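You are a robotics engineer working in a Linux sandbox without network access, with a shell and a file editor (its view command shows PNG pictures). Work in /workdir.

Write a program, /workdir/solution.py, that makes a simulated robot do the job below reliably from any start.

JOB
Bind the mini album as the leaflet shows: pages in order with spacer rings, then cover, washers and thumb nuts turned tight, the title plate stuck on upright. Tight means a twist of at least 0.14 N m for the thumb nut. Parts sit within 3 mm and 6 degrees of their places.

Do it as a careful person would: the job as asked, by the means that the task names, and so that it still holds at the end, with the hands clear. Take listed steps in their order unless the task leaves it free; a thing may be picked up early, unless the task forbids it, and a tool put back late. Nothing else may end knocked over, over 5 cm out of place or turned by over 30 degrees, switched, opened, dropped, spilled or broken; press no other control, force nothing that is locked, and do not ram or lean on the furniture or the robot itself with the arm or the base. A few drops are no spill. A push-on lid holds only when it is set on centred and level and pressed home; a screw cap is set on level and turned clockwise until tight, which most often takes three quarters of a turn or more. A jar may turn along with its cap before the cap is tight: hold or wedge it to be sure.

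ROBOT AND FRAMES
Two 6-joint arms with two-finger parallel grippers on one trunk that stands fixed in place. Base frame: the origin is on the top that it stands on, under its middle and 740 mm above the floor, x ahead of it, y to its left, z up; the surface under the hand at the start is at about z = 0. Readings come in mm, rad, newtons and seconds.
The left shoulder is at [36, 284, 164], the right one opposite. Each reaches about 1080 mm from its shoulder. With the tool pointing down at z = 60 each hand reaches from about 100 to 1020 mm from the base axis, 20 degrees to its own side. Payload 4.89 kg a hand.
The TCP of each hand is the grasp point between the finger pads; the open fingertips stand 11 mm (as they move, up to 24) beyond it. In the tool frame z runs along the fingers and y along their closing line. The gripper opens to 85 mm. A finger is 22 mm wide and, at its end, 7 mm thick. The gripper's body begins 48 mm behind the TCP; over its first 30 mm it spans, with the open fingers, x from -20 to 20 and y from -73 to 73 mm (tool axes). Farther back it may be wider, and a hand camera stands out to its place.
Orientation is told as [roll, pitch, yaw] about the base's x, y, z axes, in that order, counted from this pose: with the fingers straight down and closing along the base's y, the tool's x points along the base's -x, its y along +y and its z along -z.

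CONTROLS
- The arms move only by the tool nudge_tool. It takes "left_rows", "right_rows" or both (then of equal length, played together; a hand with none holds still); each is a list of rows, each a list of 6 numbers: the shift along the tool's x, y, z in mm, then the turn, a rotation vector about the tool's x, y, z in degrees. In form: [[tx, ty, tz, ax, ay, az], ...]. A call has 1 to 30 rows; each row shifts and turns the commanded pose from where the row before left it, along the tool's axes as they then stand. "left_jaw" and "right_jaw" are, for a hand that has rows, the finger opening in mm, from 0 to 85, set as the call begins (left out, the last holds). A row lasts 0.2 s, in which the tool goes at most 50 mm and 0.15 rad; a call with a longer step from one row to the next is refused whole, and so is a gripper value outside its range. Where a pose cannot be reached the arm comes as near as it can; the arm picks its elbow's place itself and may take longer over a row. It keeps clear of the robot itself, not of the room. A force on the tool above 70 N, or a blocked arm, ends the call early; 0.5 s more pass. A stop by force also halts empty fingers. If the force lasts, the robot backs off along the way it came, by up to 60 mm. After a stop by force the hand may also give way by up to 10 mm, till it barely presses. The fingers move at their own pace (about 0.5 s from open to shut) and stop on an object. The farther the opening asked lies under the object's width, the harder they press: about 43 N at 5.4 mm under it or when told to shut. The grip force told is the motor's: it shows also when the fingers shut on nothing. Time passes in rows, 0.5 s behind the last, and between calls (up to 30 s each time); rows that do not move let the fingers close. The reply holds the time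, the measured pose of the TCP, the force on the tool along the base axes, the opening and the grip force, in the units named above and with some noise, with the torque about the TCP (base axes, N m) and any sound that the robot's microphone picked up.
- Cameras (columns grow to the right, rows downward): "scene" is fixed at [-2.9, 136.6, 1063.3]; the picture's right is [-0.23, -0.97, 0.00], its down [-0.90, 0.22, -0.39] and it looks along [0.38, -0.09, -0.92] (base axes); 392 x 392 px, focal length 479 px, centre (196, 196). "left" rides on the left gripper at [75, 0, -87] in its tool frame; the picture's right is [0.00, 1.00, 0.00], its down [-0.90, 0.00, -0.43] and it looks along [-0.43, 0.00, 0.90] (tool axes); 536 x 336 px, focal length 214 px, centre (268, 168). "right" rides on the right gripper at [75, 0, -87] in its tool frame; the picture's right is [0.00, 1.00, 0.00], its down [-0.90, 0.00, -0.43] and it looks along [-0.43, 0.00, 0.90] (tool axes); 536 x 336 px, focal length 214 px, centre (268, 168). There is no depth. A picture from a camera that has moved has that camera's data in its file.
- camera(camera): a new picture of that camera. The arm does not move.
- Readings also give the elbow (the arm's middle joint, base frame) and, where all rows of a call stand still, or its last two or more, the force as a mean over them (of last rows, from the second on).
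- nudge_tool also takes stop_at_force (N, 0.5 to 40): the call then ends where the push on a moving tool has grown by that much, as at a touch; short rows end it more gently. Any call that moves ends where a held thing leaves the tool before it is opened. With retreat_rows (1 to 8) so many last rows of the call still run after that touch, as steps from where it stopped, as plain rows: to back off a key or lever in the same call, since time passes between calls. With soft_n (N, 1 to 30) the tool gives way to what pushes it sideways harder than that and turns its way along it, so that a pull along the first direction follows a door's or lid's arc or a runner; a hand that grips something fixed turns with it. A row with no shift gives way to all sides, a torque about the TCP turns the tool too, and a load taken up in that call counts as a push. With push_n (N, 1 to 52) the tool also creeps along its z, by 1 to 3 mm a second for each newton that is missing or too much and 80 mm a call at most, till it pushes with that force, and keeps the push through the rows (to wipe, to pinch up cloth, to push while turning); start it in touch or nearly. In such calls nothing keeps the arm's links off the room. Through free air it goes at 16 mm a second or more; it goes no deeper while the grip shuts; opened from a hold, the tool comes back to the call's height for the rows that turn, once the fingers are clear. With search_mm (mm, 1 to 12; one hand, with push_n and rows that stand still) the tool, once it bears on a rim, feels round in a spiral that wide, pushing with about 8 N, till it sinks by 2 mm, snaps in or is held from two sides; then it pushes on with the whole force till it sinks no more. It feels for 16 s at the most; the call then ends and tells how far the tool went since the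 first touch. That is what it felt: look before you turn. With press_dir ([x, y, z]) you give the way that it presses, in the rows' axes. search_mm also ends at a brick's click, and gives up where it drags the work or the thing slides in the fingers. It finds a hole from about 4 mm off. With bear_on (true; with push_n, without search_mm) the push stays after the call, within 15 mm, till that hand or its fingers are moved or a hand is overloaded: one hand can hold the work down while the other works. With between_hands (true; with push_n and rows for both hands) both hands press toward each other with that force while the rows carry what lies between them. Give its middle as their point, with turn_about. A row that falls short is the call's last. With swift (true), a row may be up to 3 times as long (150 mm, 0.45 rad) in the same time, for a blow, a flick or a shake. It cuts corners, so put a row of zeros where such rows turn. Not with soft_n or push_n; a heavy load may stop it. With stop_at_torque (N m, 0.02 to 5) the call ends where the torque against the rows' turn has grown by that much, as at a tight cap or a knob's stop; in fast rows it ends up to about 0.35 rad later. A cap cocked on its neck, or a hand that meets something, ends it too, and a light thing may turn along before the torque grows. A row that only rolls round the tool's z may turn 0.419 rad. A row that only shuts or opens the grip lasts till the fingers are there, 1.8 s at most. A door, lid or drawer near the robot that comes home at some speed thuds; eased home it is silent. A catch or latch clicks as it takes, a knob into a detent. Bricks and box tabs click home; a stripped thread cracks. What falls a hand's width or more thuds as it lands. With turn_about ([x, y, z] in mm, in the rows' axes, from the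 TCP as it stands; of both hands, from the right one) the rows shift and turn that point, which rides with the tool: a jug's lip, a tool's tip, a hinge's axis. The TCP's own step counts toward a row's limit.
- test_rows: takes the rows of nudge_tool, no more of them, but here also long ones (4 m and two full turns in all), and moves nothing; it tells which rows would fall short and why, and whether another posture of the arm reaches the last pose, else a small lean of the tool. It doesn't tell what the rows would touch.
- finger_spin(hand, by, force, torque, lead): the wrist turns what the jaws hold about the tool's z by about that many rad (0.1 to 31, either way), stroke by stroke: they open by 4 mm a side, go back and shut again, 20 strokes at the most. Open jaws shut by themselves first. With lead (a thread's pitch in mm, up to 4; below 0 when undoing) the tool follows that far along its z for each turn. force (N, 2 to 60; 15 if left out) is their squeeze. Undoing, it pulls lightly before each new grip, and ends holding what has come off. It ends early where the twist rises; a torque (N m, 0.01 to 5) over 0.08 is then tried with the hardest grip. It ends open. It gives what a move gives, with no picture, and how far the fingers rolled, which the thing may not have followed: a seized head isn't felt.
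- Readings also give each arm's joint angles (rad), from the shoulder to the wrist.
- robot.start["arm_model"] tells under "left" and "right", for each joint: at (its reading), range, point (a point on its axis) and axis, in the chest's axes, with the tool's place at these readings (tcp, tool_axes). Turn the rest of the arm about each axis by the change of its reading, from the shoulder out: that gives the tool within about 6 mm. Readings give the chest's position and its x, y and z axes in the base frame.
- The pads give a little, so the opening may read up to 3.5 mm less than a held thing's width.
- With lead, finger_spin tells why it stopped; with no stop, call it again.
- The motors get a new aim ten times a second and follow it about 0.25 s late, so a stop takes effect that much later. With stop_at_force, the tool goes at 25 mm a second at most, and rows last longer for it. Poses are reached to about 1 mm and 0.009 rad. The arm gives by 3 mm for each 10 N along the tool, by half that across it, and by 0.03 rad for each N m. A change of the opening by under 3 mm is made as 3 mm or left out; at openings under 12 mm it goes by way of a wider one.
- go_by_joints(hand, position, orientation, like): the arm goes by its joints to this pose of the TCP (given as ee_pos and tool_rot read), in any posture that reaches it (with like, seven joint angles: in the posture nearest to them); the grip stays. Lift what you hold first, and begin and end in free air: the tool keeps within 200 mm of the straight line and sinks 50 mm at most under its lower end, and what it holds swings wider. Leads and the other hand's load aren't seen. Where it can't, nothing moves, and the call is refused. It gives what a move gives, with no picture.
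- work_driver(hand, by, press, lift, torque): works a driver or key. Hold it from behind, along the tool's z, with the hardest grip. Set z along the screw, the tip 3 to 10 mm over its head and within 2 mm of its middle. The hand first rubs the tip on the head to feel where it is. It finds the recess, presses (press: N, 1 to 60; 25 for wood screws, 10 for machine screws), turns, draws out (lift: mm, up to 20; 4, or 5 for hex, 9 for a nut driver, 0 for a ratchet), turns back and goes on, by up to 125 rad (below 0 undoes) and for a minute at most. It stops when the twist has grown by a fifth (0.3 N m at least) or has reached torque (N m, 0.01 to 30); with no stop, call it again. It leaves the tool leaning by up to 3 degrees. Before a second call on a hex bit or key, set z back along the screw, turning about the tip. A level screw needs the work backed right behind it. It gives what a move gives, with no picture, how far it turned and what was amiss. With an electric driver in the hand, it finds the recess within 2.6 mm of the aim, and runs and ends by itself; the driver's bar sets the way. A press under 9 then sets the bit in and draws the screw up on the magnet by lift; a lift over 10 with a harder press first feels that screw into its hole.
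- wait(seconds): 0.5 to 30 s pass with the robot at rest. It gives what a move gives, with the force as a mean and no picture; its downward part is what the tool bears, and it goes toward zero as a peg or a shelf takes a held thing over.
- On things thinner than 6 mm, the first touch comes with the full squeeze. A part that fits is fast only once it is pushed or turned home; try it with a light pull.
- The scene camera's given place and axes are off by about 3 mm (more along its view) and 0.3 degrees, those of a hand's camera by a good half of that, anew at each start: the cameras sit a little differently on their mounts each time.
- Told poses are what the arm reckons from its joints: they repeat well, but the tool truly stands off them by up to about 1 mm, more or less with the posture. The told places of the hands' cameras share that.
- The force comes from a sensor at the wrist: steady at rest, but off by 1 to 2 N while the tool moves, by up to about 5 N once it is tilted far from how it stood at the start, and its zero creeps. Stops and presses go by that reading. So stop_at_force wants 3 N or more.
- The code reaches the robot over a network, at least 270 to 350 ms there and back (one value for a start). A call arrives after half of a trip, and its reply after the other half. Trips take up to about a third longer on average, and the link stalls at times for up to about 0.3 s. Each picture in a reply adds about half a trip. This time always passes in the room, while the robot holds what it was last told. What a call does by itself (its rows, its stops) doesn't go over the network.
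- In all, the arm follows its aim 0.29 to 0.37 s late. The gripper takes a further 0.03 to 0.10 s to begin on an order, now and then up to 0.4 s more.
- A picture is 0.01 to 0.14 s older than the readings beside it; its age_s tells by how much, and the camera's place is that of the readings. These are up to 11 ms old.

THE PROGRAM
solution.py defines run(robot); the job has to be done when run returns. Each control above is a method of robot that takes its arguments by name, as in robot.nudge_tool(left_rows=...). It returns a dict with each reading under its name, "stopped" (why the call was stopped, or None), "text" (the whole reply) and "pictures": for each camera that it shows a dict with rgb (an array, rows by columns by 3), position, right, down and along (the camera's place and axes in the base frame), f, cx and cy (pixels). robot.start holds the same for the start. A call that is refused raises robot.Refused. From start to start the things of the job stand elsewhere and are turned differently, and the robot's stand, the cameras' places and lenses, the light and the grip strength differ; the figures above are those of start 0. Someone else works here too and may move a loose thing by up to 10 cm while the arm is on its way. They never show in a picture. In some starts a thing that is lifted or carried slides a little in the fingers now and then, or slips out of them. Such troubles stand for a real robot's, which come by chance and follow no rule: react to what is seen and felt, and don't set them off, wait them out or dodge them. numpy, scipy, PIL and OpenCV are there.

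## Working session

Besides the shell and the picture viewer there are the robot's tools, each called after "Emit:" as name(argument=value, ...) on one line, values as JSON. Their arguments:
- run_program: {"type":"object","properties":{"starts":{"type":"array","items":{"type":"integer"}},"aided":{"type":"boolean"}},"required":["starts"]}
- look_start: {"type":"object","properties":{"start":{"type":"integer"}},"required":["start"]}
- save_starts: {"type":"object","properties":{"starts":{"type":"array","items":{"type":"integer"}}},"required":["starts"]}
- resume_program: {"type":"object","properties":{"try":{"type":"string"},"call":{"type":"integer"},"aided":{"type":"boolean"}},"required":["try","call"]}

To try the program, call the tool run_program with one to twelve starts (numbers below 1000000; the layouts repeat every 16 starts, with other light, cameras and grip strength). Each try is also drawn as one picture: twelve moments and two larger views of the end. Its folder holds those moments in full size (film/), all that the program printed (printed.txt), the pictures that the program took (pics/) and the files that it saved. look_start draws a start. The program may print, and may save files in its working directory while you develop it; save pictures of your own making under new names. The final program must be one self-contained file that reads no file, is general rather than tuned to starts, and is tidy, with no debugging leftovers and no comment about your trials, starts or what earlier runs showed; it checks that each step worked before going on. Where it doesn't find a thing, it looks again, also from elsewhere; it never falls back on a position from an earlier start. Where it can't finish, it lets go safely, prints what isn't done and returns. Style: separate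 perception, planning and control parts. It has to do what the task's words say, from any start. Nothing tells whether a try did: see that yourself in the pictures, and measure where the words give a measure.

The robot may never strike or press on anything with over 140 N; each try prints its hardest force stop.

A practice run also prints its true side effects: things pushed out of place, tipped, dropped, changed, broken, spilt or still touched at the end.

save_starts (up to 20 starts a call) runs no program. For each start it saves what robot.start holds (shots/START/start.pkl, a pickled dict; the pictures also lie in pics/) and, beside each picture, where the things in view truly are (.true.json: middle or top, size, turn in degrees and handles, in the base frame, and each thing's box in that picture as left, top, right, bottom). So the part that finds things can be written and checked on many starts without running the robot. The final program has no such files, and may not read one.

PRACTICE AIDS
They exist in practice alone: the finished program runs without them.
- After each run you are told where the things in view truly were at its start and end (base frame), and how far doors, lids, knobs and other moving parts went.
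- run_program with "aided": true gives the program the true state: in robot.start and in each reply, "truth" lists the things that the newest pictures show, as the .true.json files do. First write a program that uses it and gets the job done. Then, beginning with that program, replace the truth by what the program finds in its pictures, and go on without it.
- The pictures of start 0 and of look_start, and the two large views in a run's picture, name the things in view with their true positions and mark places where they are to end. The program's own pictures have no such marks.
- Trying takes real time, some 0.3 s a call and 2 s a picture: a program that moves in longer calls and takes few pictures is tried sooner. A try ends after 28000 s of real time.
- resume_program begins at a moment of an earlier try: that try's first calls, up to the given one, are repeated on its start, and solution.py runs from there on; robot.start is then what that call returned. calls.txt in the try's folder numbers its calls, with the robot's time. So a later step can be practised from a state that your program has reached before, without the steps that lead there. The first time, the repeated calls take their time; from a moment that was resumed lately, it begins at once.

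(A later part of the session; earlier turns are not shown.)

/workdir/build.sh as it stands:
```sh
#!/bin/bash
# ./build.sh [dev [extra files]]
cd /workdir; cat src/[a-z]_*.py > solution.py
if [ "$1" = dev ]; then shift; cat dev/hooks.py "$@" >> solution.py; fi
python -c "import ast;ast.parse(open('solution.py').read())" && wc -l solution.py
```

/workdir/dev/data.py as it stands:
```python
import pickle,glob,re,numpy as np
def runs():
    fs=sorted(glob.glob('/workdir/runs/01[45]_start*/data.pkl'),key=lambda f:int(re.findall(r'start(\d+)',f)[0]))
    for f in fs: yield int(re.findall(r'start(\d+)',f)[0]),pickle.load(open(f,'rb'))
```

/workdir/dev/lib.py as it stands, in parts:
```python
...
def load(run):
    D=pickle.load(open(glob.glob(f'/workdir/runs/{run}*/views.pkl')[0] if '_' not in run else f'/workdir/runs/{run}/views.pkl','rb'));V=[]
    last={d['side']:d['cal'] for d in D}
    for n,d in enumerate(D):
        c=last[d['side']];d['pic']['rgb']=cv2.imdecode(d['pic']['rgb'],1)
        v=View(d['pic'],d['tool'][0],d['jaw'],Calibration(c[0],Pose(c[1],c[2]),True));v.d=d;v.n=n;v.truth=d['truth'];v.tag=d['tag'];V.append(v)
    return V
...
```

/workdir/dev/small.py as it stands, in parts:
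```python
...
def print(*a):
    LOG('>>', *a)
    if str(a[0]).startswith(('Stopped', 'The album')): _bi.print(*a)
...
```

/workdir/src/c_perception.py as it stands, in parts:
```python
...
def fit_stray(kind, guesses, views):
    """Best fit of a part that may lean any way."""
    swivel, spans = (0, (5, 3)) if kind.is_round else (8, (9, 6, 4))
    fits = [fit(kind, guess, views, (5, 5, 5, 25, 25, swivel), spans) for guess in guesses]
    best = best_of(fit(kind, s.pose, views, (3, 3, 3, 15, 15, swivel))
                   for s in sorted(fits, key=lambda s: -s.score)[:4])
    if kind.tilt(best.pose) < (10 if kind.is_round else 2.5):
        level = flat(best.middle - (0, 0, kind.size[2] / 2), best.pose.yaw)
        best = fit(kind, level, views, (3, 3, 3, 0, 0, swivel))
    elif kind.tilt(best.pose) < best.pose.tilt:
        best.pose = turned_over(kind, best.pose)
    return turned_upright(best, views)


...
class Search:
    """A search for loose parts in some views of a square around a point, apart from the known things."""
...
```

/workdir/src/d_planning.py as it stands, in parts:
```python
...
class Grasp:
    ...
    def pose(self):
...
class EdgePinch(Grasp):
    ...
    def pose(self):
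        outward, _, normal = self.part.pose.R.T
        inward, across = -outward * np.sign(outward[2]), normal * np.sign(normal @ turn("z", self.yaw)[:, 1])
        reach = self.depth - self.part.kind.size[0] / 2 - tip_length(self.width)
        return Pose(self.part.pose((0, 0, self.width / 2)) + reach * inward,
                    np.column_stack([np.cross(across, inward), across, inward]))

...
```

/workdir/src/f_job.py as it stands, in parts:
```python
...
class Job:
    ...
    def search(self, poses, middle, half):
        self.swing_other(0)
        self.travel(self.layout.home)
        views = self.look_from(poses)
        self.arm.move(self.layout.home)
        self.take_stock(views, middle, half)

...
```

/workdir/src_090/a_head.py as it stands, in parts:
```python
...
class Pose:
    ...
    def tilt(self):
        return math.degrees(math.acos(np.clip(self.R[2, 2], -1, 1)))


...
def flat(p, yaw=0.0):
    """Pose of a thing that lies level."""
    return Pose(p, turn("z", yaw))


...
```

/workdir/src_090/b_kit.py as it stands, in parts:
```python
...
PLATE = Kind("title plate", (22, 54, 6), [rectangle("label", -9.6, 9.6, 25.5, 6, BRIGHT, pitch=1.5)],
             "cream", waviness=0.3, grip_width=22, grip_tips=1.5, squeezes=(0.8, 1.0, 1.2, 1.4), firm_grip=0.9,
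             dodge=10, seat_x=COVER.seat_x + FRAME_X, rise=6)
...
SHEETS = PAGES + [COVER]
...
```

Emit:
run_program(starts=[84,85,86,87,88,89,90,91,92,93,94,95])

```text
start 84: the program ran to its end; ended at 1387 s after 597 calls; force stops 0; side effects: none; picture: runs/091_start84/film.png
truly, at the start (base frame, mm): album page middle [370.0, -270.0, 21.0], turned -90.0 degrees; album page middle [265.0, 240.0, 21.0], turned -90.0 degrees; album page middle [470.0, 240.0, 21.0], turned -90.0 degrees; album page middle [265.0, -270.0, 21.0], turned -90.0 degrees; album front cover middle [471.0, -270.0, 18.0], turned -90.0 degrees; title plate middle [370.0, 240.0, 19.0], turned -90.0 degrees; flower washer middle [460.0, 110.0, 18.0], turned -90.0 degrees; flower washer middle [460.0, -140.0, 18.0], turned -90.0 degrees; thumb nut middle [470.0, 45.0, 14.0], turned -90.0 degrees; thumb nut middle [388.0, -109.0, 14.0], turned -39.0 degrees; album leaflet middle [616.0, -15.0, 133.0], turned -90.0 degrees; cotton napkin middle [354.0, -488.0, 23.0], its own corners [[360.0, -498.0, 1.0], [314.0, -585.0, 1.0], [379.0, -514.0, 1.0], [401.0, -366.0, 1.0]], 21% lying open; album back cover middle [370.0, -15.0, 40.0], turned -90.0 degrees; album project board middle [355.0, -15.0, 8.0], turned -90.0 degrees
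truly, at the end (base frame, mm): album page middle [370.0, -15.0, 17.0], turned -91.0 degrees; album page middle [370.0, -15.0, 28.0], turned -91.0 degrees; album front cover middle [370.0, -15.0, 57.0], turned -91.0 degrees; title plate middle [362.0, -15.0, 62.0], turned -91.0 degrees; flower washer middle [389.0, -58.0, 60.0], turned -91.0 degrees; flower washer middle [390.0, 26.0, 60.0], turned -91.0 degrees; thumb nut middle [389.0, -57.0, 68.0], turned 151.0 degrees; thumb nut middle [390.0, 27.0, 68.0], turned -72.0 degrees; album back cover middle [370.0, -15.0, 40.0], turned -91.0 degrees; album project board middle [355.0, -15.0, 8.0], turned -90.0 degrees; album leaflet middle [616.0, -15.0, 133.0], turned -90.0 degrees
thumb nut on the right post at 62 mm: it isn't where it was seen
The album is bound.

start 85: the program ran to its end; ended at 1838 s after 1421 calls; force stops 0; side effects: none; picture: runs/091_start85/film.png
truly, at the start (base frame, mm): album page middle [320.0, -170.0, 21.0], turned -90.0 degrees; spacer ring middle [157.0, -136.0, 12.0], turned -83.0 degrees; spacer ring middle [132.0, 219.0, 8.0], turned 158.0 degrees; album page middle [215.0, 340.0, 21.0], turned -90.0 degrees; album page middle [420.0, 340.0, 21.0], turned -90.0 degrees; album page middle [215.0, -170.0, 21.0], turned -90.0 degrees; album front cover middle [421.0, -170.0, 18.0], turned -90.0 degrees; title plate middle [320.0, 340.0, 19.0], turned -90.0 degrees; flower washer middle [410.0, 210.0, 18.0], turned -90.0 degrees; flower washer middle [410.0, -40.0, 18.0], turned -90.0 degrees; thumb nut middle [420.0, 145.0, 14.0], turned -90.0 degrees; thumb nut middle [399.0, 55.0, 14.0], turned -73.0 degrees; album leaflet middle [566.0, 85.0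, 133.0], turned -90.0 degrees; purple t-shirt middle [283.0, 579.0, 32.0], its own corners (two of the hem, then the upper outer ends) [[204.0, 575.0, 1.0], [276.0, 583.0, 1.0], [332.0, 481.0, 1.0], [228.0, 656.0, 1.0]], the middle of its top edge [367.0, 557.0, 5.0], 20% lying open; album back cover middle [320.0, 85.0, 40.0], turned -90.0 degrees
truly, at the end (base frame, mm): album page middle [319.0, 86.0, 17.0], turned -90.0 degrees; album page middle [320.0, 86.0, 28.0], turned -91.0 degrees; album page middle [319.0, 86.0, 39.0], turned -91.0 degrees; album page middle [319.0, 86.0, 50.0], turned -91.0 degrees; album front cover middle [320.0, 86.0, 57.0], turned -91.0 degrees; title plate middle [311.0, 86.0, 62.0], turned -91.0 degrees; flower washer middle [339.0, 128.0, 60.0], turned -91.0 degrees; flower washer middle [339.0, 44.0, 60.0], turned -90.0 degrees; thumb nut middle [339.0, 43.0, 68.0], turned 147.0 degrees; thumb nut middle [340.0, 127.0, 68.0], turned 169.0 degrees; album back cover middle [320.0, 86.0, 40.0], turned -90.0 degrees; album project board middle [304.0, 85.0, 8.0], turned -90.0 degrees; album leaflet middle [566.0, 85.0, 133.0], turned -90.0 degrees
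spacer ring on the left post at 36 mm: it isn't where it was seen
spacer ring on the left post at 36 mm: it has to be laid down and taken anew
spacer ring on the right post at 47 mm: it has to be laid down and taken anew
The album is bound.

start 86: the program ran to its end; ended at 1385 s after 626 calls; force stops 0; side effects: none; picture: runs/091_start86/film.png
truly, at the start (base frame, mm): album page middle [370.0, -220.0, 21.0], turned -90.0 degrees; album page middle [265.0, 290.0, 21.0], turned -90.0 degrees; album page middle [470.0, 290.0, 21.0], turned -90.0 degrees; spacer ring middle [424.0, -37.0, 12.0], turned 150.0 degrees; spacer ring middle [393.0, 121.0, 12.0], turned 162.0 degrees; album page middle [265.0, -220.0, 21.0], turned -90.0 degrees; album front cover middle [471.0, -220.0, 18.0], turned -90.0 degrees; title plate middle [370.0, 290.0, 19.0], turned -90.0 degrees; flower washer middle [460.0, 160.0, 18.0], turned -90.0 degrees; flower washer middle [460.0, -90.0, 18.0], turned -90.0 degrees; thumb nut middle [470.0, 95.0, 14.0], turned -90.0 degrees; thumb nut middle [147.0, -65.0, 6.0], turned 15.0 degrees; album leaflet middle [616.0, 35.0, 133.0], turned -90.0 degrees; album back cover middle [370.0, 35.0, 40.0], turned -90.0 degrees; cotton napkin middle [354.0, -438.0, 23.0], its own corners [[360.0, -448.0, 1.0], [314.0, -534.0, 1.0], [379.0, -464.0, 1.0], [401.0, -316.0, 1.0]], 21% lying open; album project board middle [355.0, 35.0, 8.0], turned -90.0 degrees
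truly, at the end (base frame, mm): album page middle [370.0, 35.0, 17.0], turned -89.0 degrees; album page middle [370.0, 35.0, 28.0], turned -89.0 degrees; album page middle [370.0, 35.0, 39.0], turned -90.0 degrees; album front cover middle [370.0, 35.0, 57.0], turned -90.0 degrees; title plate middle [361.0, 34.0, 62.0], turned -90.0 degrees; flower washer middle [390.0, -7.0, 60.0], turned -91.0 degrees; flower washer middle [389.0, 77.0, 60.0], turned -89.0 degrees; thumb nut middle [389.0, 77.0, 68.0], turned 146.0 degrees; thumb nut middle [390.0, -7.0, 68.0], turned -119.0 degrees; album back cover middle [370.0, 35.0, 40.0], turned -90.0 degrees; album project board middle [355.0, 35.0, 8.0], turned -90.0 degrees; album leaflet middle [616.0, 35.0, 133.0], turned -90.0 degrees
spacer ring on the right post at 47 mm: it has to be laid down and taken anew
The album is bound.

start 87: the program ran to its end; ended at 1377 s after 600 calls; force stops 0; side effects: none; picture: runs/091_start87/film.png
truly, at the start (base frame, mm): album page middle [370.0, -270.0, 21.0], turned -90.0 degrees; spacer ring middle [280.0, -105.0, 12.0], turned 92.0 degrees; spacer ring middle [198.0, -89.0, 12.0], turned -112.0 degrees; album page middle [265.0, 240.0, 21.0], turned -90.0 degrees; spacer ring middle [414.0, 250.0, 12.0], turned 118.0 degrees; spacer ring middle [282.0, -13.0, 12.0], turned 85.0 degrees; album page middle [470.0, 240.0, 21.0], turned -90.0 degrees; spacer ring middle [426.0, 340.0, 4.0], turned -175.0 degrees; spacer ring middle [289.0, -66.0, 12.0], turned -109.0 degrees; album page middle [265.0, -270.0, 21.0], turned -90.0 degrees; spacer ring middle [327.0, 339.0, 4.0], turned 91.0 degrees; spacer ring middle [341.0, 84.0, 12.0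], turned 81.0 degrees; album front cover middle [471.0, -270.0, 18.0], turned -90.0 degrees; title plate middle [370.0, 240.0, 19.0], turned -90.0 degrees; flower washer middle [460.0, 110.0, 18.0], turned -90.0 degrees; flower washer middle [460.0, -140.0, 18.0], turned -90.0 degrees
truly, at the end (base frame, mm): album page middle [370.0, -15.0, 17.0], turned -90.0 degrees; album page middle [370.0, -15.0, 28.0], turned -90.0 degrees; album page middle [369.0, -15.0, 39.0], turned -90.0 degrees; album front cover middle [370.0, -15.0, 57.0], turned -90.0 degrees; title plate middle [362.0, -15.0, 62.0], turned -90.0 degrees; flower washer middle [389.0, -57.0, 60.0], turned -90.0 degrees; flower washer middle [390.0, 27.0, 60.0], turned -91.0 degrees; thumb nut middle [389.0, -57.0, 68.0], turned 64.0 degrees; thumb nut middle [389.0, 27.0, 68.0], turned -179.0 degrees; album back cover middle [370.0, -15.0, 40.0], turned -90.0 degrees; album project board middle [355.0, -15.0, 8.0], turned -90.0 degrees; album leaflet middle [616.0, -15.0, 133.0], turned -90.0 degrees
spacer ring on the left post at 36 mm: it isn't where it was seen
The album is bound.

start 88: the program ran to its end; ended at 1584 s after 766 calls; force stops 0; side effects: none; picture: runs/091_start88/film.png
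truly, at the start (base frame, mm): album page middle [320.0, -170.0, 21.0], turned -90.0 degrees; spacer ring middle [90.0, -5.0, 4.0], turned 59.0 degrees; spacer ring middle [242.0, 73.0, 12.0], turned -72.0 degrees; album page middle [215.0, 340.0, 21.0], turned -90.0 degrees; spacer ring middle [436.0, -1.0, 12.0], turned 177.0 degrees; spacer ring middle [197.0, 258.0, 12.0], turned -87.0 degrees; album page middle [420.0, 340.0, 21.0], turned -90.0 degrees; spacer ring middle [152.0, 106.0, 12.0], turned -177.0 degrees; spacer ring middle [344.0, 185.0, 12.0], turned -93.0 degrees; album page middle [215.0, -170.0, 21.0], turned -90.0 degrees; spacer ring middle [264.0, 218.0, 12.0], turned 46.0 degrees; spacer ring middle [392.0, 88.0, 12.0], turned -16.0 degrees; album front cover middle [421.0, -170.0, 18.0], turned -90.0 degrees; title plate middle [320.0, 340.0, 19.0], turned -90.0 degrees; flower washer middle [410.0, 210.0, 18.0], turned -90.0 degrees; flower washer middle [410.0, -40.0, 18.0], turned -90.0 degrees
truly, at the end (base frame, mm): album page middle [320.0, 86.0, 17.0], turned -90.0 degrees; album page middle [320.0, 86.0, 28.0], turned -91.0 degrees; album page middle [320.0, 86.0, 39.0], turned -91.0 degrees; album page middle [320.0, 86.0, 50.0], turned -91.0 degrees; album front cover middle [320.0, 86.0, 57.0], turned -91.0 degrees; title plate middle [312.0, 86.0, 62.0], turned -91.0 degrees; flower washer middle [340.0, 128.0, 60.0], turned -91.0 degrees; flower washer middle [339.0, 43.0, 60.0], turned -92.0 degrees; thumb nut middle [340.0, 127.0, 68.0], turned 148.0 degrees; thumb nut middle [340.0, 43.0, 68.0], turned 153.0 degrees; album back cover middle [320.0, 86.0, 40.0], turned -90.0 degrees; album project board middle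 [305.0, 85.0, 8.0], turned -90.0 degrees; album leaflet middle [566.0, 85.0, 133.0], turned -90.0 degrees
spacer ring on the left post at 47 mm: it has to be laid down and taken anew
spacer ring on the right post at 47 mm: it isn't where it was seen
The album is bound.

start 89: the program ran to its end; ended at 1615 s after 773 calls; force stops 0; side effects: none; picture: runs/091_start89/film.png
truly, at the start (base frame, mm): album page middle [320.0, -220.0, 21.0], turned -90.0 degrees; album page middle [215.0, 290.0, 21.0], turned -90.0 degrees; album page middle [420.0, 290.0, 21.0], turned -90.0 degrees; album page middle [215.0, -220.0, 21.0], turned -90.0 degrees; spacer ring middle [523.0, 329.0, 4.0], turned -119.0 degrees; album front cover middle [421.0, -220.0, 18.0], turned -90.0 degrees; title plate middle [320.0, 290.0, 19.0], turned -90.0 degrees; flower washer middle [410.0, 160.0, 18.0], turned -90.0 degrees; flower washer middle [410.0, -90.0, 18.0], turned -90.0 degrees; thumb nut middle [420.0, 95.0, 14.0], turned -90.0 degrees; thumb nut middle [500.0, -223.0, 6.0], turned -163.0 degrees; album leaflet middle [566.0, 35.0, 133.0], turned -90.0 degrees; album back cover middle [320.0, 35.0, 40.0], turned -90.0 degrees; album project board middle [305.0, 35.0, 8.0], turned -90.0 degrees; cotton napkin middle [304.0, -438.0, 23.0], its own corners [[310.0, -448.0, 1.0], [264.0, -535.0, 1.0], [329.0, -464.0, 1.0], [351.0, -316.0, 1.0]], 21% lying open
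truly, at the end (base frame, mm): album page middle [320.0, 35.0, 17.0], turned -90.0 degrees; album page middle [320.0, 35.0, 28.0], turned -90.0 degrees; album page middle [320.0, 35.0, 39.0], turned -90.0 degrees; album page middle [320.0, 35.0, 50.0], turned -90.0 degrees; album front cover middle [320.0, 35.0, 57.0], turned -91.0 degrees; title plate middle [312.0, 36.0, 62.0], turned -90.0 degrees; flower washer middle [340.0, 77.0, 60.0], turned -91.0 degrees; flower washer middle [339.0, -7.0, 60.0], turned -90.0 degrees; thumb nut middle [340.0, 77.0, 68.0], turned 162.0 degrees; thumb nut middle [339.0, -7.0, 68.0], turned 55.0 degrees; album back cover middle [320.0, 35.0, 40.0], turned -90.0 degrees; album project board middle [305.0, 35.0, 8.0], turned -90.0 degrees; album leaflet middle [566.0, 35.0, 133.0], turned -90.0 degrees
spacer ring on the left post at 26 mm: it isn't where it was seen
spacer ring on the right post at 47 mm: it has to be laid down and taken anew
thumb nut on the right post at 62 mm: it has to be laid down and taken anew
The album is bound.

start 90: the program ran to its end; ended at 1399 s after 798 calls; force stops 0; side effects: none; picture: runs/091_start90/film.png
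truly, at the start (base frame, mm): album page middle [370.0, -170.0, 21.0], turned -90.0 degrees; album page middle [265.0, 340.0, 21.0], turned -90.0 degrees; spacer ring middle [390.0, -80.0, 12.0], turned 72.0 degrees; album page middle [470.0, 340.0, 21.0], turned -90.0 degrees; album page middle [265.0, -170.0, 21.0], turned -90.0 degrees; album front cover middle [471.0, -170.0, 18.0], turned -90.0 degrees; title plate middle [370.0, 340.0, 19.0], turned -90.0 degrees; flower washer middle [460.0, 210.0, 18.0], turned -90.0 degrees; flower washer middle [460.0, -40.0, 18.0], turned -90.0 degrees; thumb nut middle [470.0, 145.0, 14.0], turned -90.0 degrees; thumb nut middle [273.0, -76.0, 14.0], turned 144.0 degrees; album leaflet middle [616.0, 85.0, 133.0], turned -90.0 degrees; cotton napkin middle [354.0, -388.0, 23.0], its own corners [[360.0, -398.0, 1.0], [314.0, -485.0, 1.0], [379.0, -414.0, 1.0], [401.0, -266.0, 1.0]], 21% lying open; album back cover middle [370.0, 85.0, 40.0], turned -90.0 degrees; album project board middle [355.0, 85.0, 8.0], turned -90.0 degrees
truly, at the end (base frame, mm): album page middle [370.0, 84.0, 17.0], turned -90.0 degrees; album page middle [370.0, 84.0, 28.0], turned -89.0 degrees; album page middle [370.0, 84.0, 39.0], turned -89.0 degrees; album front cover middle [370.0, 84.0, 57.0], turned -90.0 degrees; title plate middle [361.0, 84.0, 62.0], turned -90.0 degrees; flower washer middle [390.0, 43.0, 60.0], turned -91.0 degrees; flower washer middle [389.0, 126.0, 60.0], turned -90.0 degrees; thumb nut middle [389.0, 127.0, 68.0], turned 150.0 degrees; thumb nut middle [390.0, 43.0, 68.0], turned 29.0 degrees; album back cover middle [370.0, 84.0, 40.0], turned -90.0 degrees; album project board middle [355.0,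 84.0, 8.0], turned -90.0 degrees; album leaflet middle [616.0, 85.0, 133.0], turned -90.0 degrees
The album is bound.

start 91: the program ran to its end; ended at 1580 s after 717 calls; force stops 0; side effects: none; picture: runs/091_start91/film.png
truly, at the start (base frame, mm): album page middle [320.0, -220.0, 21.0], turned -90.0 degrees; spacer ring middle [146.0, 193.0, 12.0], turned -17.0 degrees; spacer ring middle [317.0, -62.0, 12.0], turned -75.0 degrees; album page middle [215.0, 290.0, 21.0], turned -90.0 degrees; spacer ring middle [236.0, 192.0, 12.0], turned 95.0 degrees; spacer ring middle [337.0, -108.0, 12.0], turned -15.0 degrees; album page middle [420.0, 290.0, 21.0], turned -90.0 degrees; spacer ring middle [298.0, 202.0, 12.0], turned -96.0 degrees; spacer ring middle [492.0, -221.0, 4.0], turned -17.0 degrees; album page middle [215.0, -220.0, 21.0], turned -90.0 degrees; spacer ring middle [153.0, -57.0, 12.0], turned 118.0 degrees; spacer ring middle [346.0, 124.0, 12.0], turned 26.0 degrees; album front cover middle [421.0, -220.0, 18.0], turned -90.0 degrees; title plate middle [320.0, 290.0, 19.0], turned -90.0 degrees; flower washer middle [410.0, 160.0, 18.0], turned -90.0 degrees; flower washer middle [410.0, -90.0, 18.0], turned -90.0 degrees
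truly, at the end (base frame, mm): album page middle [320.0, 35.0, 17.0], turned -90.0 degrees; album page middle [320.0, 35.0, 28.0], turned -91.0 degrees; album page middle [320.0, 35.0, 39.0], turned -91.0 degrees; album page middle [320.0, 35.0, 50.0], turned -91.0 degrees; album front cover middle [320.0, 35.0, 57.0], turned -91.0 degrees; title plate middle [311.0, 36.0, 62.0], turned -91.0 degrees; flower washer middle [339.0, -8.0, 60.0], turned -91.0 degrees; flower washer middle [340.0, 76.0, 60.0], turned -91.0 degrees; thumb nut middle [340.0, 76.0, 68.0], turned 153.0 degrees; thumb nut middle [339.0, -8.0, 68.0], turned -41.0 degrees; album back cover middle [320.0, 34.0, 40.0], turned -91.0 degrees; album project board middle [305.0, 35.0, 8.0], turned -90.0 degrees; album leaflet middle [566.0, 35.0, 133.0], turned -90.0 degrees
spacer ring on the left post at 26 mm: it isn't where it was seen
spacer ring on the right post at 47 mm: it has to be laid down and taken anew
The album is bound.

start 92: the program ran to its end; ended at 1414 s after 645 calls; force stops 0; side effects: none; picture: runs/091_start92/film.png
truly, at the start (base frame, mm): album page middle [320.0, -170.0, 21.0], turned -90.0 degrees; spacer ring middle [395.0, 20.0, 12.0], turned -35.0 degrees; album page middle [215.0, 340.0, 21.0], turned -90.0 degrees; album page middle [420.0, 340.0, 21.0], turned -90.0 degrees; album page middle [215.0, -170.0, 21.0], turned -90.0 degrees; album front cover middle [421.0, -170.0, 18.0], turned -90.0 degrees; title plate middle [320.0, 340.0, 19.0], turned -90.0 degrees; flower washer middle [410.0, 210.0, 18.0], turned -90.0 degrees; flower washer middle [410.0, -40.0, 18.0], turned -90.0 degrees; thumb nut middle [420.0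, 145.0, 14.0], turned -90.0 degrees; album leaflet middle [566.0, 85.0, 133.0], turned -90.0 degrees; purple t-shirt middle [283.0, 579.0, 32.0], its own corners (two of the hem, then the upper outer ends) [[204.0, 575.0, 1.0], [276.0, 583.0, 1.0], [332.0, 481.0, 1.0], [228.0, 656.0, 1.0]], the middle of its top edge [367.0, 557.0, 5.0], 20% lying open; album back cover middle [320.0, 85.0, 40.0], turned -90.0 degrees; cotton napkin middle [304.0, -388.0, 23.0], its own corners [[310.0, -398.0, 1.0], [264.0, -485.0, 1.0], [329.0, -414.0, 1.0], [351.0, -266.0, 1.0]], 21% lying open; album project board middle [305.0, 85.0, 8.0], turned -90.0 degrees
truly, at the end (base frame, mm): album page middle [320.0, 85.0, 17.0], turned -91.0 degrees; album page middle [320.0, 86.0, 28.0], turned -91.0 degrees; album page middle [320.0, 86.0, 39.0], turned -91.0 degrees; album front cover middle [321.0, 86.0, 57.0], turned -91.0 degrees; title plate middle [312.0, 87.0, 62.0], turned -92.0 degrees; flower washer middle [341.0, 128.0, 60.0], turned -91.0 degrees; flower washer middle [339.0, 44.0, 60.0], turned -91.0 degrees; thumb nut middle [340.0, 127.0, 68.0], turned 165.0 degrees; thumb nut middle [340.0, 43.0, 68.0], turned 9.0 degrees; album back cover middle [321.0, 86.0, 40.0], turned -91.0 degrees; album project board middle [305.0, 85.0, 8.0], turned -90.0 degrees; album leaflet middle [566.0, 85.0, 133.0], turned -90.0 degrees
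The album is bound.

start 93: the program ran to its end; ended at 1411 s after 618 calls; force stops 0; side effects: none; picture: runs/091_start93/film.png
truly, at the start (base frame, mm): album page middle [370.0, -270.0, 21.0], turned -90.0 degrees; spacer ring middle [257.0, 153.0, 12.0], turned 63.0 degrees; spacer ring middle [101.0, 77.0, 4.0], turned -30.0 degrees; album page middle [265.0, 240.0, 21.0], turned -90.0 degrees; spacer ring middle [205.0, 198.0, 12.0], turned -176.0 degrees; spacer ring middle [139.0, 52.0, 4.0], turned 50.0 degrees; album page middle [470.0, 240.0, 21.0], turned -90.0 degrees; spacer ring middle [322.0, 308.0, 12.0], turned -13.0 degrees; spacer ring middle [354.0, -139.0, 12.0], turned 28.0 degrees; album page middle [265.0, -270.0, 21.0], turned -90.0 degrees; spacer ring middle [352.0, 88.0, 12.0], turned 78.0 degrees; spacer ring middle [390.0, -140.0, 12.0], turned 11.0 degrees; album front cover middle [471.0, -270.0, 18.0], turned -90.0 degrees; title plate middle [370.0, 240.0, 19.0], turned -90.0 degrees; flower washer middle [460.0, 110.0, 18.0], turned -90.0 degrees; flower washer middle [460.0, -140.0, 18.0], turned -90.0 degrees
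truly, at the end (base frame, mm): album page middle [370.0, -16.0, 17.0], turned -91.0 degrees; album page middle [370.0, -16.0, 28.0], turned -91.0 degrees; album page middle [369.0, -16.0, 39.0], turned -91.0 degrees; album front cover middle [370.0, -16.0, 57.0], turned -91.0 degrees; title plate middle [361.0, -16.0, 62.0], turned -91.0 degrees; flower washer middle [390.0, 26.0, 60.0], turned -92.0 degrees; flower washer middle [389.0, -58.0, 60.0], turned -91.0 degrees; thumb nut middle [390.0, 26.0, 68.0], turned -43.0 degrees; thumb nut middle [389.0, -58.0, 68.0], turned 0.0 degrees; album back cover middle [370.0, -16.0, 40.0], turned -91.0 degrees; album project board middle [355.0, -15.0, 8.0], turned -90.0 degrees; album leaflet middle [616.0, -15.0, 133.0], turned -90.0 degrees
thumb nut on the right post at 62 mm: it has to be laid down and taken anew
The album is bound.

start 94: the program ran to its end; ended at 1594 s after 766 calls; force stops 0; side effects: none; picture: runs/091_start94/film.png
truly, at the start (base frame, mm): album page middle [320.0, -170.0, 21.0], turned -90.0 degrees; spacer ring middle [262.0, 176.0, 12.0], turned -121.0 degrees; album page middle [215.0, 340.0, 21.0], turned -90.0 degrees; spacer ring middle [339.0, -80.0, 12.0], turned -57.0 degrees; spacer ring middle [301.0, -13.0, 12.0], turned -23.0 degrees; album page middle [420.0, 340.0, 21.0], turned -90.0 degrees; spacer ring middle [258.0, 11.0, 12.0], turned -109.0 degrees; album page middle [215.0, -170.0, 21.0], turned -90.0 degrees; spacer ring middle [207.0, 86.0, 12.0], turned 122.0 degrees; spacer ring middle [525.0, -171.0, 4.0], turned -147.0 degrees; album front cover middle [421.0, -170.0, 18.0], turned -90.0 degrees; title plate middle [320.0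, 340.0, 19.0], turned -90.0 degrees; flower washer middle [410.0, 210.0, 18.0], turned -90.0 degrees; flower washer middle [410.0, -40.0, 18.0], turned -90.0 degrees; thumb nut middle [371.0, 187.0, 14.0], turned -19.0 degrees; thumb nut middle [280.0, 264.0, 14.0], turned 84.0 degrees
truly, at the end (base frame, mm): album page middle [320.0, 86.0, 17.0], turned -91.0 degrees; album page middle [320.0, 85.0, 28.0], turned -91.0 degrees; album page middle [320.0, 86.0, 39.0], turned -91.0 degrees; album page middle [320.0, 86.0, 50.0], turned -91.0 degrees; album front cover middle [320.0, 86.0, 57.0], turned -91.0 degrees; title plate middle [313.0, 85.0, 62.0], turned -91.0 degrees; flower washer middle [339.0, 43.0, 60.0], turned -92.0 degrees; flower washer middle [340.0, 127.0, 60.0], turned -91.0 degrees; thumb nut middle [340.0, 127.0, 68.0], turned -118.0 degrees; thumb nut middle [339.0, 43.0, 68.0], turned -24.0 degrees; album back cover middle [320.0, 85.0, 40.0], turned -91.0 degrees; album project board middle [305.0, 85.0, 8.0], turned -90.0 degrees; album leaflet middle [566.0, 85.0, 133.0], turned -90.0 degrees
spacer ring on the left post at 47 mm: it has to be laid down and taken anew
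spacer ring on the right post at 47 mm: it has to be laid down and taken anew
The album is bound.

start 95: the program ran to its end; ended at 1722 s after 872 calls; force stops 0; side effects: none; picture: runs/091_start95/film.png
truly, at the start (base frame, mm): album page middle [370.0, -170.0, 21.0], turned -90.0 degrees; spacer ring middle [342.0, -32.0, 12.0], turned -31.0 degrees; spacer ring middle [319.0, 331.0, 12.0], turned -145.0 degrees; album page middle [265.0, 340.0, 21.0], turned -90.0 degrees; spacer ring middle [376.0, 173.0, 12.0], turned -121.0 degrees; spacer ring middle [352.0, 238.0, 12.0], turned -140.0 degrees; album page middle [470.0, 340.0, 21.0], turned -90.0 degrees; spacer ring middle [209.0, 210.0, 12.0], turned 51.0 degrees; spacer ring middle [185.0, 276.0, 8.0], turned -161.0 degrees; album page middle [265.0, -170.0, 21.0], turned -90.0 degrees; spacer ring middle [117.0, 181.0, 4.0], turned -28.0 degrees; spacer ring middle [144.0, 7.0, 4.0], turned -129.0 degrees; album front cover middle [471.0, -170.0, 18.0], turned -90.0 degrees; title plate middle [370.0, 340.0, 19.0], turned -90.0 degrees; flower washer middle [460.0, 210.0, 18.0], turned -90.0 degrees; flower washer middle [460.0, -40.0, 18.0], turned -90.0 degrees
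truly, at the end (base frame, mm): album page middle [370.0, 86.0, 17.0], turned -90.0 degrees; album page middle [370.0, 86.0, 28.0], turned -91.0 degrees; album page middle [370.0, 86.0, 39.0], turned -91.0 degrees; album front cover middle [370.0, 86.0, 57.0], turned -91.0 degrees; title plate middle [361.0, 87.0, 62.0], turned -91.0 degrees; flower washer middle [390.0, 128.0, 60.0], turned -91.0 degrees; flower washer middle [389.0, 44.0, 60.0], turned -91.0 degrees; thumb nut middle [390.0, 128.0, 68.0], turned 68.0 degrees; thumb nut middle [389.0, 44.0, 68.0], turned 73.0 degrees; album back cover middle [370.0, 86.0, 40.0], turned -90.0 degrees; album project board middle [355.0, 86.0, 8.0], turned -90.0 degrees; album leaflet middle [616.0, 85.0, 133.0], turned -90.0 degrees
spacer ring on the left post at 47 mm: it has to be laid down and taken anew
spacer ring on the right post at 47 mm: it has to be laid down and taken anew
thumb nut on the right post at 62 mm: it has to be laid down and taken anew
The album is bound.
```

View /workdir/runs/091_start84/film.png

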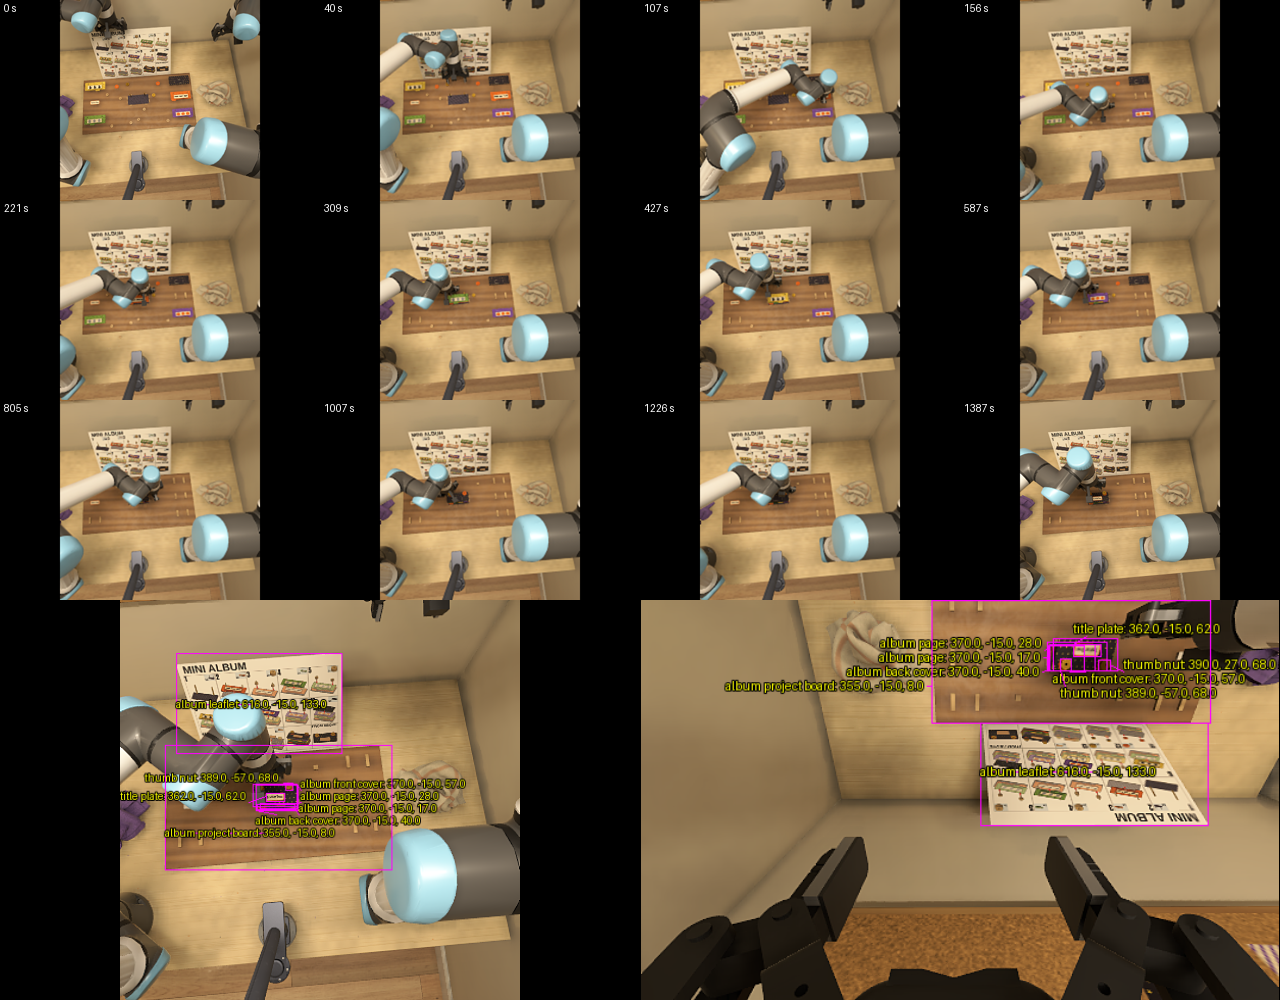

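```bash
cd /workdir; cat > dev/chk.py <<'E'
import sys,glob,re,numpy as np
for r in sorted(glob.glob(f'/workdir/runs/{sys.argv[1]}_*')):
    L=open(r+'/log.txt').read().split('\n')
    num=lambda s:[float(x) for x in re.findall(r'-?\d+\.?\d*',s)]
    B=next(num(re.search(r'back cover \[([^\]]*)\]',l)[1]) for l in L if 'seated' in l and 'back cover' in l)
    out=[]
    for c,q in zip(('orange','green','yellow','purple'),((0,-255),(-105,255),(100,255),(-105,-255))):
        p=next((num(re.search(r'page \[([^\]]*)\]',l)[1]) for l in L if 'again' in l and c+' page' in l),None)
        out.append('-' if p is None else 'ok' if np.hypot(p[0]-B[0]-q[0],p[1]-B[1]-q[1])<8 else f'{c}?{p}')
    first=next(l for l in L if 'stock' in l)
    tw=[re.search(r'twist (\S+) (\S+) turned (\S+)',l).groups() for l in L if ' twist ' in l]
    print(r[-11:],*out,first[first.index('missing'):],'min score',min(float(x) for x in re.findall(r', (0\.\d+|1\.0), \d+\)',first)),'tilts',[t for t in re.findall(r', (\d+)\)',first) if t!='0'],' '.join(f'{a[2:]}{b[0]}{c}' for a,b,c in tw[-4:]))
    for n,l in enumerate(L):
        if "isn't where" in l: print('     ',[re.sub(r' +',' ',x[9:125]) for x in L[n-4:n] if 'again' in x][-1:])
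E
python dev/chk.py 091
```

```text
091_start84 ok ok ok ok missing [] min score 0.82 tilts [] 16T12 25T15 16T2 25T3
      [" again #99 thumb nut [470.2 45.44 13.43] yaw 180.0 tilt 180 {'hole': 0.62, 'rim': 0.67} seen 2.0 moved [0.34 0."]
091_start85 ok ok ok ok missing [] min score 0.82 tilts ['4', '34'] 16T12 25T15 16T2 25T5
      [" again #67 spacer ring [267.18 297.39 11.89] yaw 0.0 tilt 0 {'hole': 0.83, 'rim': 0.64} seen 2.0 moved [0.01 0.03"]
091_start86 ok ok ok ok missing [] min score 0.82 tilts ['39'] 16T2 25T3 16T0 25T2
091_start87 ok ok ok ok missing [] min score 0.77 tilts ['4'] 16T1 25T3 16T1 25T1
      [" again #54 spacer ring [198.35 -89.72 11.99] yaw -0.0 tilt 0 {'hole': 0.5, 'rim': 0.5} seen 2.0 moved [-0.02 -0. "]
091_start88 ok ok ok ok missing [] min score 0.82 tilts [] 16T2 25T4 16T1 25T2
      [" again #99 spacer ring [90.49 -4.32 3.35] yaw -0.0 tilt 0 {'hole': 0.67, 'rim': 0.7} seen 2.0 moved [ 0.02 0.02 "]
091_start89 ok ok ok ok missing [] min score 0.71 tilts ['4', '78'] 16T2 25T22 16T4 25T7
      [" again #52 spacer ring [172. 35.1 11.7] yaw 0.0 tilt 0 {'hole': 0.62, 'rim': 0.53} seen 2.0 moved [-0.03 -0.01 "]
091_start90 ok ok ok ok missing [] min score 0.85 tilts [] 16T1 25T1 16T1 25T2
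091_start91 ok ok ok ok missing [] min score 0.76 tilts [] 16T1 25T2 16T9 25T13
      [" again #52 spacer ring [ 336.53 -108.36 12.23] yaw 0.0 tilt 0 {'hole': 0.62, 'rim': 0.59} seen 2.0 moved [0.01 0"]
091_start92 ok ok ok ok missing [] min score 0.73 tilts ['11'] 16T17 25T20 16T1 25T24
091_start93 ok ok ok ok missing [] min score 0.82 tilts [] 16T12 25T16 16T2 25T35
091_start94 ok ok ok ok missing [] min score 0.72 tilts [] 16T2 25F60 16T25 25F60
091_start95 ok ok ok ok missing [] min score 0.78 tilts ['48'] 16T2 25T27 16T18 25T22
```

```bash
cd /workdir && for s in 85 86 87 89 92 95; do echo "# $s $(grep -m1 stock runs/091_start$s/log.txt | grep -oE "\('[a-z ]*', [-0-9, .]*, [1-9][0-9]*\)" | tr '\n' ' ')"; grep " again " runs/091_start$s/log.txt | grep -v "tilt 0 \|tilt 180 " | sed -E 's/ +/ /g' | cut -c1-140; done
```

```text
# 85 ('late', 320, 339, 19, 0.99, 4) ('ring', 132, 219, 6, 0.89, 34) 
[1068.8] again #117 spacer ring [132.2 219.66 6.55] yaw 0.6 tilt 33 {'hole': 1.0, 'rim': 0.94} seen 1.0 moved [-0.24 0.07 -0.21] []
[1071.3] again #118 spacer ring [132.17 219.35 6.84] yaw 0.4 tilt 33 {'hole': 1.0, 'rim': 0.91} seen 2.0 moved [-0.03 -0.31 0.29] []
[1776.9] again #161 title plate [320.1 340.63 18.38] yaw -0.1 tilt 4 {'label': 1.0} seen 1.0 moved [-0.07 0.87 -0.63] []
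# 86 ('ring', 182, 80, 7, 0.89, 39) 
[ 631.0] again #73 spacer ring [183.01 80.81 6.94] yaw 3.1 tilt 39 {'hole': 1.0, 'rim': 0.97} seen 1.0 moved [ 0.14 0.38 -0.28] []
[ 633.5] again #74 spacer ring [182.89 80.76 7.42] yaw 3.2 tilt 39 {'hole': 1.0, 'rim': 0.95} seen 2.0 moved [-0.12 -0.04 0.48] []
# 87 ('late', 370, 239, 18, 0.9, 4) 
[1317.1] again #115 title plate [371.19 239.69 21.48] yaw 0.0 tilt 8 {'label': 1.0} seen 1.0 moved [0.96 0.33 2.5 ] []
[1319.5] again #116 title plate [370.55 239.78 19.85] yaw 0.0 tilt 2 {'label': 0.97} seen 2.0 moved [-0.65 0.1 -1.63] []
# 89 ('late', 319, 289, 19, 0.94, 4) ('ring', 129, 28, 6, 0.71, 78) 
[ 768.2] again #98 spacer ring [131.02 28.41 6.93] yaw 179.6 tilt 90 {'rim': 0.85} seen 1.0 moved [ 1.67 0.39 -0.02] []
[ 770.8] again #99 spacer ring [130.93 28.07 7.29] yaw 179.4 tilt 91 {'hole': 1.0, 'rim': 0.79} seen 2.0 moved [-0.09 -0.34 0.36] []
[1549.3] again #152 title plate [320.25 289.32 22.14] yaw -0.1 tilt 1 {'label': 1.0} seen 1.0 moved [0.31 0.29 2.67] []
[1551.6] again #153 title plate [319.7 289.57 20.02] yaw 0.0 tilt 3 {'label': 1.0} seen 2.0 moved [-0.55 0.25 -2.12] []
# 92 ('late', 320, 338, 18, 0.93, 11) 
[1357.0] again #118 title plate [320.5 340.12 19.38] yaw 0.5 tilt 9 {'label': 1.0} seen 1.0 moved [0.1 1.25 0.44] []
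[1359.3] again #119 title plate [320.32 340.09 19.33] yaw 0.1 tilt 3 {'label': 1.0} seen 2.0 moved [-0.18 -0.04 -0.05] []
# 95 ('ring', 185, 275, 8, 0.78, 48) 
[ 828.8] again #100 spacer ring [184.87 276.14 8.26] yaw -0.1 tilt 44 {'hole': 1.0, 'rim': 0.94} seen 1.0 moved [-0.38 0.8 -0.39] []
[ 831.2] again #101 spacer ring [184.79 276.13 8.01] yaw 0.1 tilt 42 {'hole': 1.0, 'rim': 0.86} seen 2.0 moved [-0.07 -0.01 -0.25] []
```

```bash
cd /workdir && for r in runs/08[0-9]_* runs/090_*; do [ -f $r/log.txt ] && grep -m1 "stock" $r/log.txt | grep -oE "\('(late|page|over|sher)', [-0-9, .]*, [1-9][0-9]*\)" | tr '\n' ' '; done; echo; python - <<'E'
import sys; sys.path.insert(0,'dev'); from ed import *
sub(V,'''    if kind.tilt(best.pose) < (10 if kind.is_round else 2.5):''','''    if kind.tilt(best.pose) < (2.5 if kind in SHEETS else 12):      # a small part's lean is hard to tell''')
E
cat > /tmp/t.py <<'E'
exec(open('/workdir/dev/lib.py').read())
for run,B in (('091_start85',(305,85)),('091_start87',(355,-15)),('091_start89',(305,35)),('091_start92',(305,85))):
    V=load(run); S=[]
    for v in V:
        if v.tag!='look_from': break
        S.append(v)
    B=np.array((*B,0.)); F=Search(S,flat(B),B,450,[]).run([PLATE],False)
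    print(run,[(p.middle-B,round(p.pose.yaw,1),round(p.pose.tilt),round(p.score,2)) for p in F])
E
OMP_NUM_THREADS=1 python /tmp/t.py
```

```text
('late', 370, 339, 18, 0.92, 11) ('late', 370, 339, 18, 0.92, 11) ('late', 370, 339, 18, 0.92, 11) ('page', 379, 80, 19, 0.96, 159) ('late', 320, 290, 19, 0.87, 11) ('late', 319, 339, 18, 0.93, 3) ('late', 320, 290, 19, 0.87, 11) ('late', 369, 340, 18, 0.93, 9) ('late', 319, 339, 18, 0.93, 10) ('late', 320, 339, 19, 0.91, 10) 
091_start85 [(array([ 15.14, 255.18,  18.85]), -0.0, 0, 0.97), (array([-93.23, 238.65,  22.98]), -0.1, 0, 0.59), (array([  0.25, 355.43,   4.35]), 179.7, 0, 0.62)]
091_start87 [(array([ 15.51, 253.74,  19.31]), 0.4, 0, 0.83)]
091_start89 [(array([ 15.09, 253.28,  20.06]), 0.3, 0, 0.86)]
091_start92 [(array([ 15.36, 253.19,  19.69]), 0.3, 0, 0.74), (array([112.86, 256.65,  21.85]), 0.1, 0, 0.56)]
```

```bash
cd /workdir && awk 'length>120{print FILENAME": "FNR}' src/*.py; ./build.sh dev
```

```text
2315 solution.py
```

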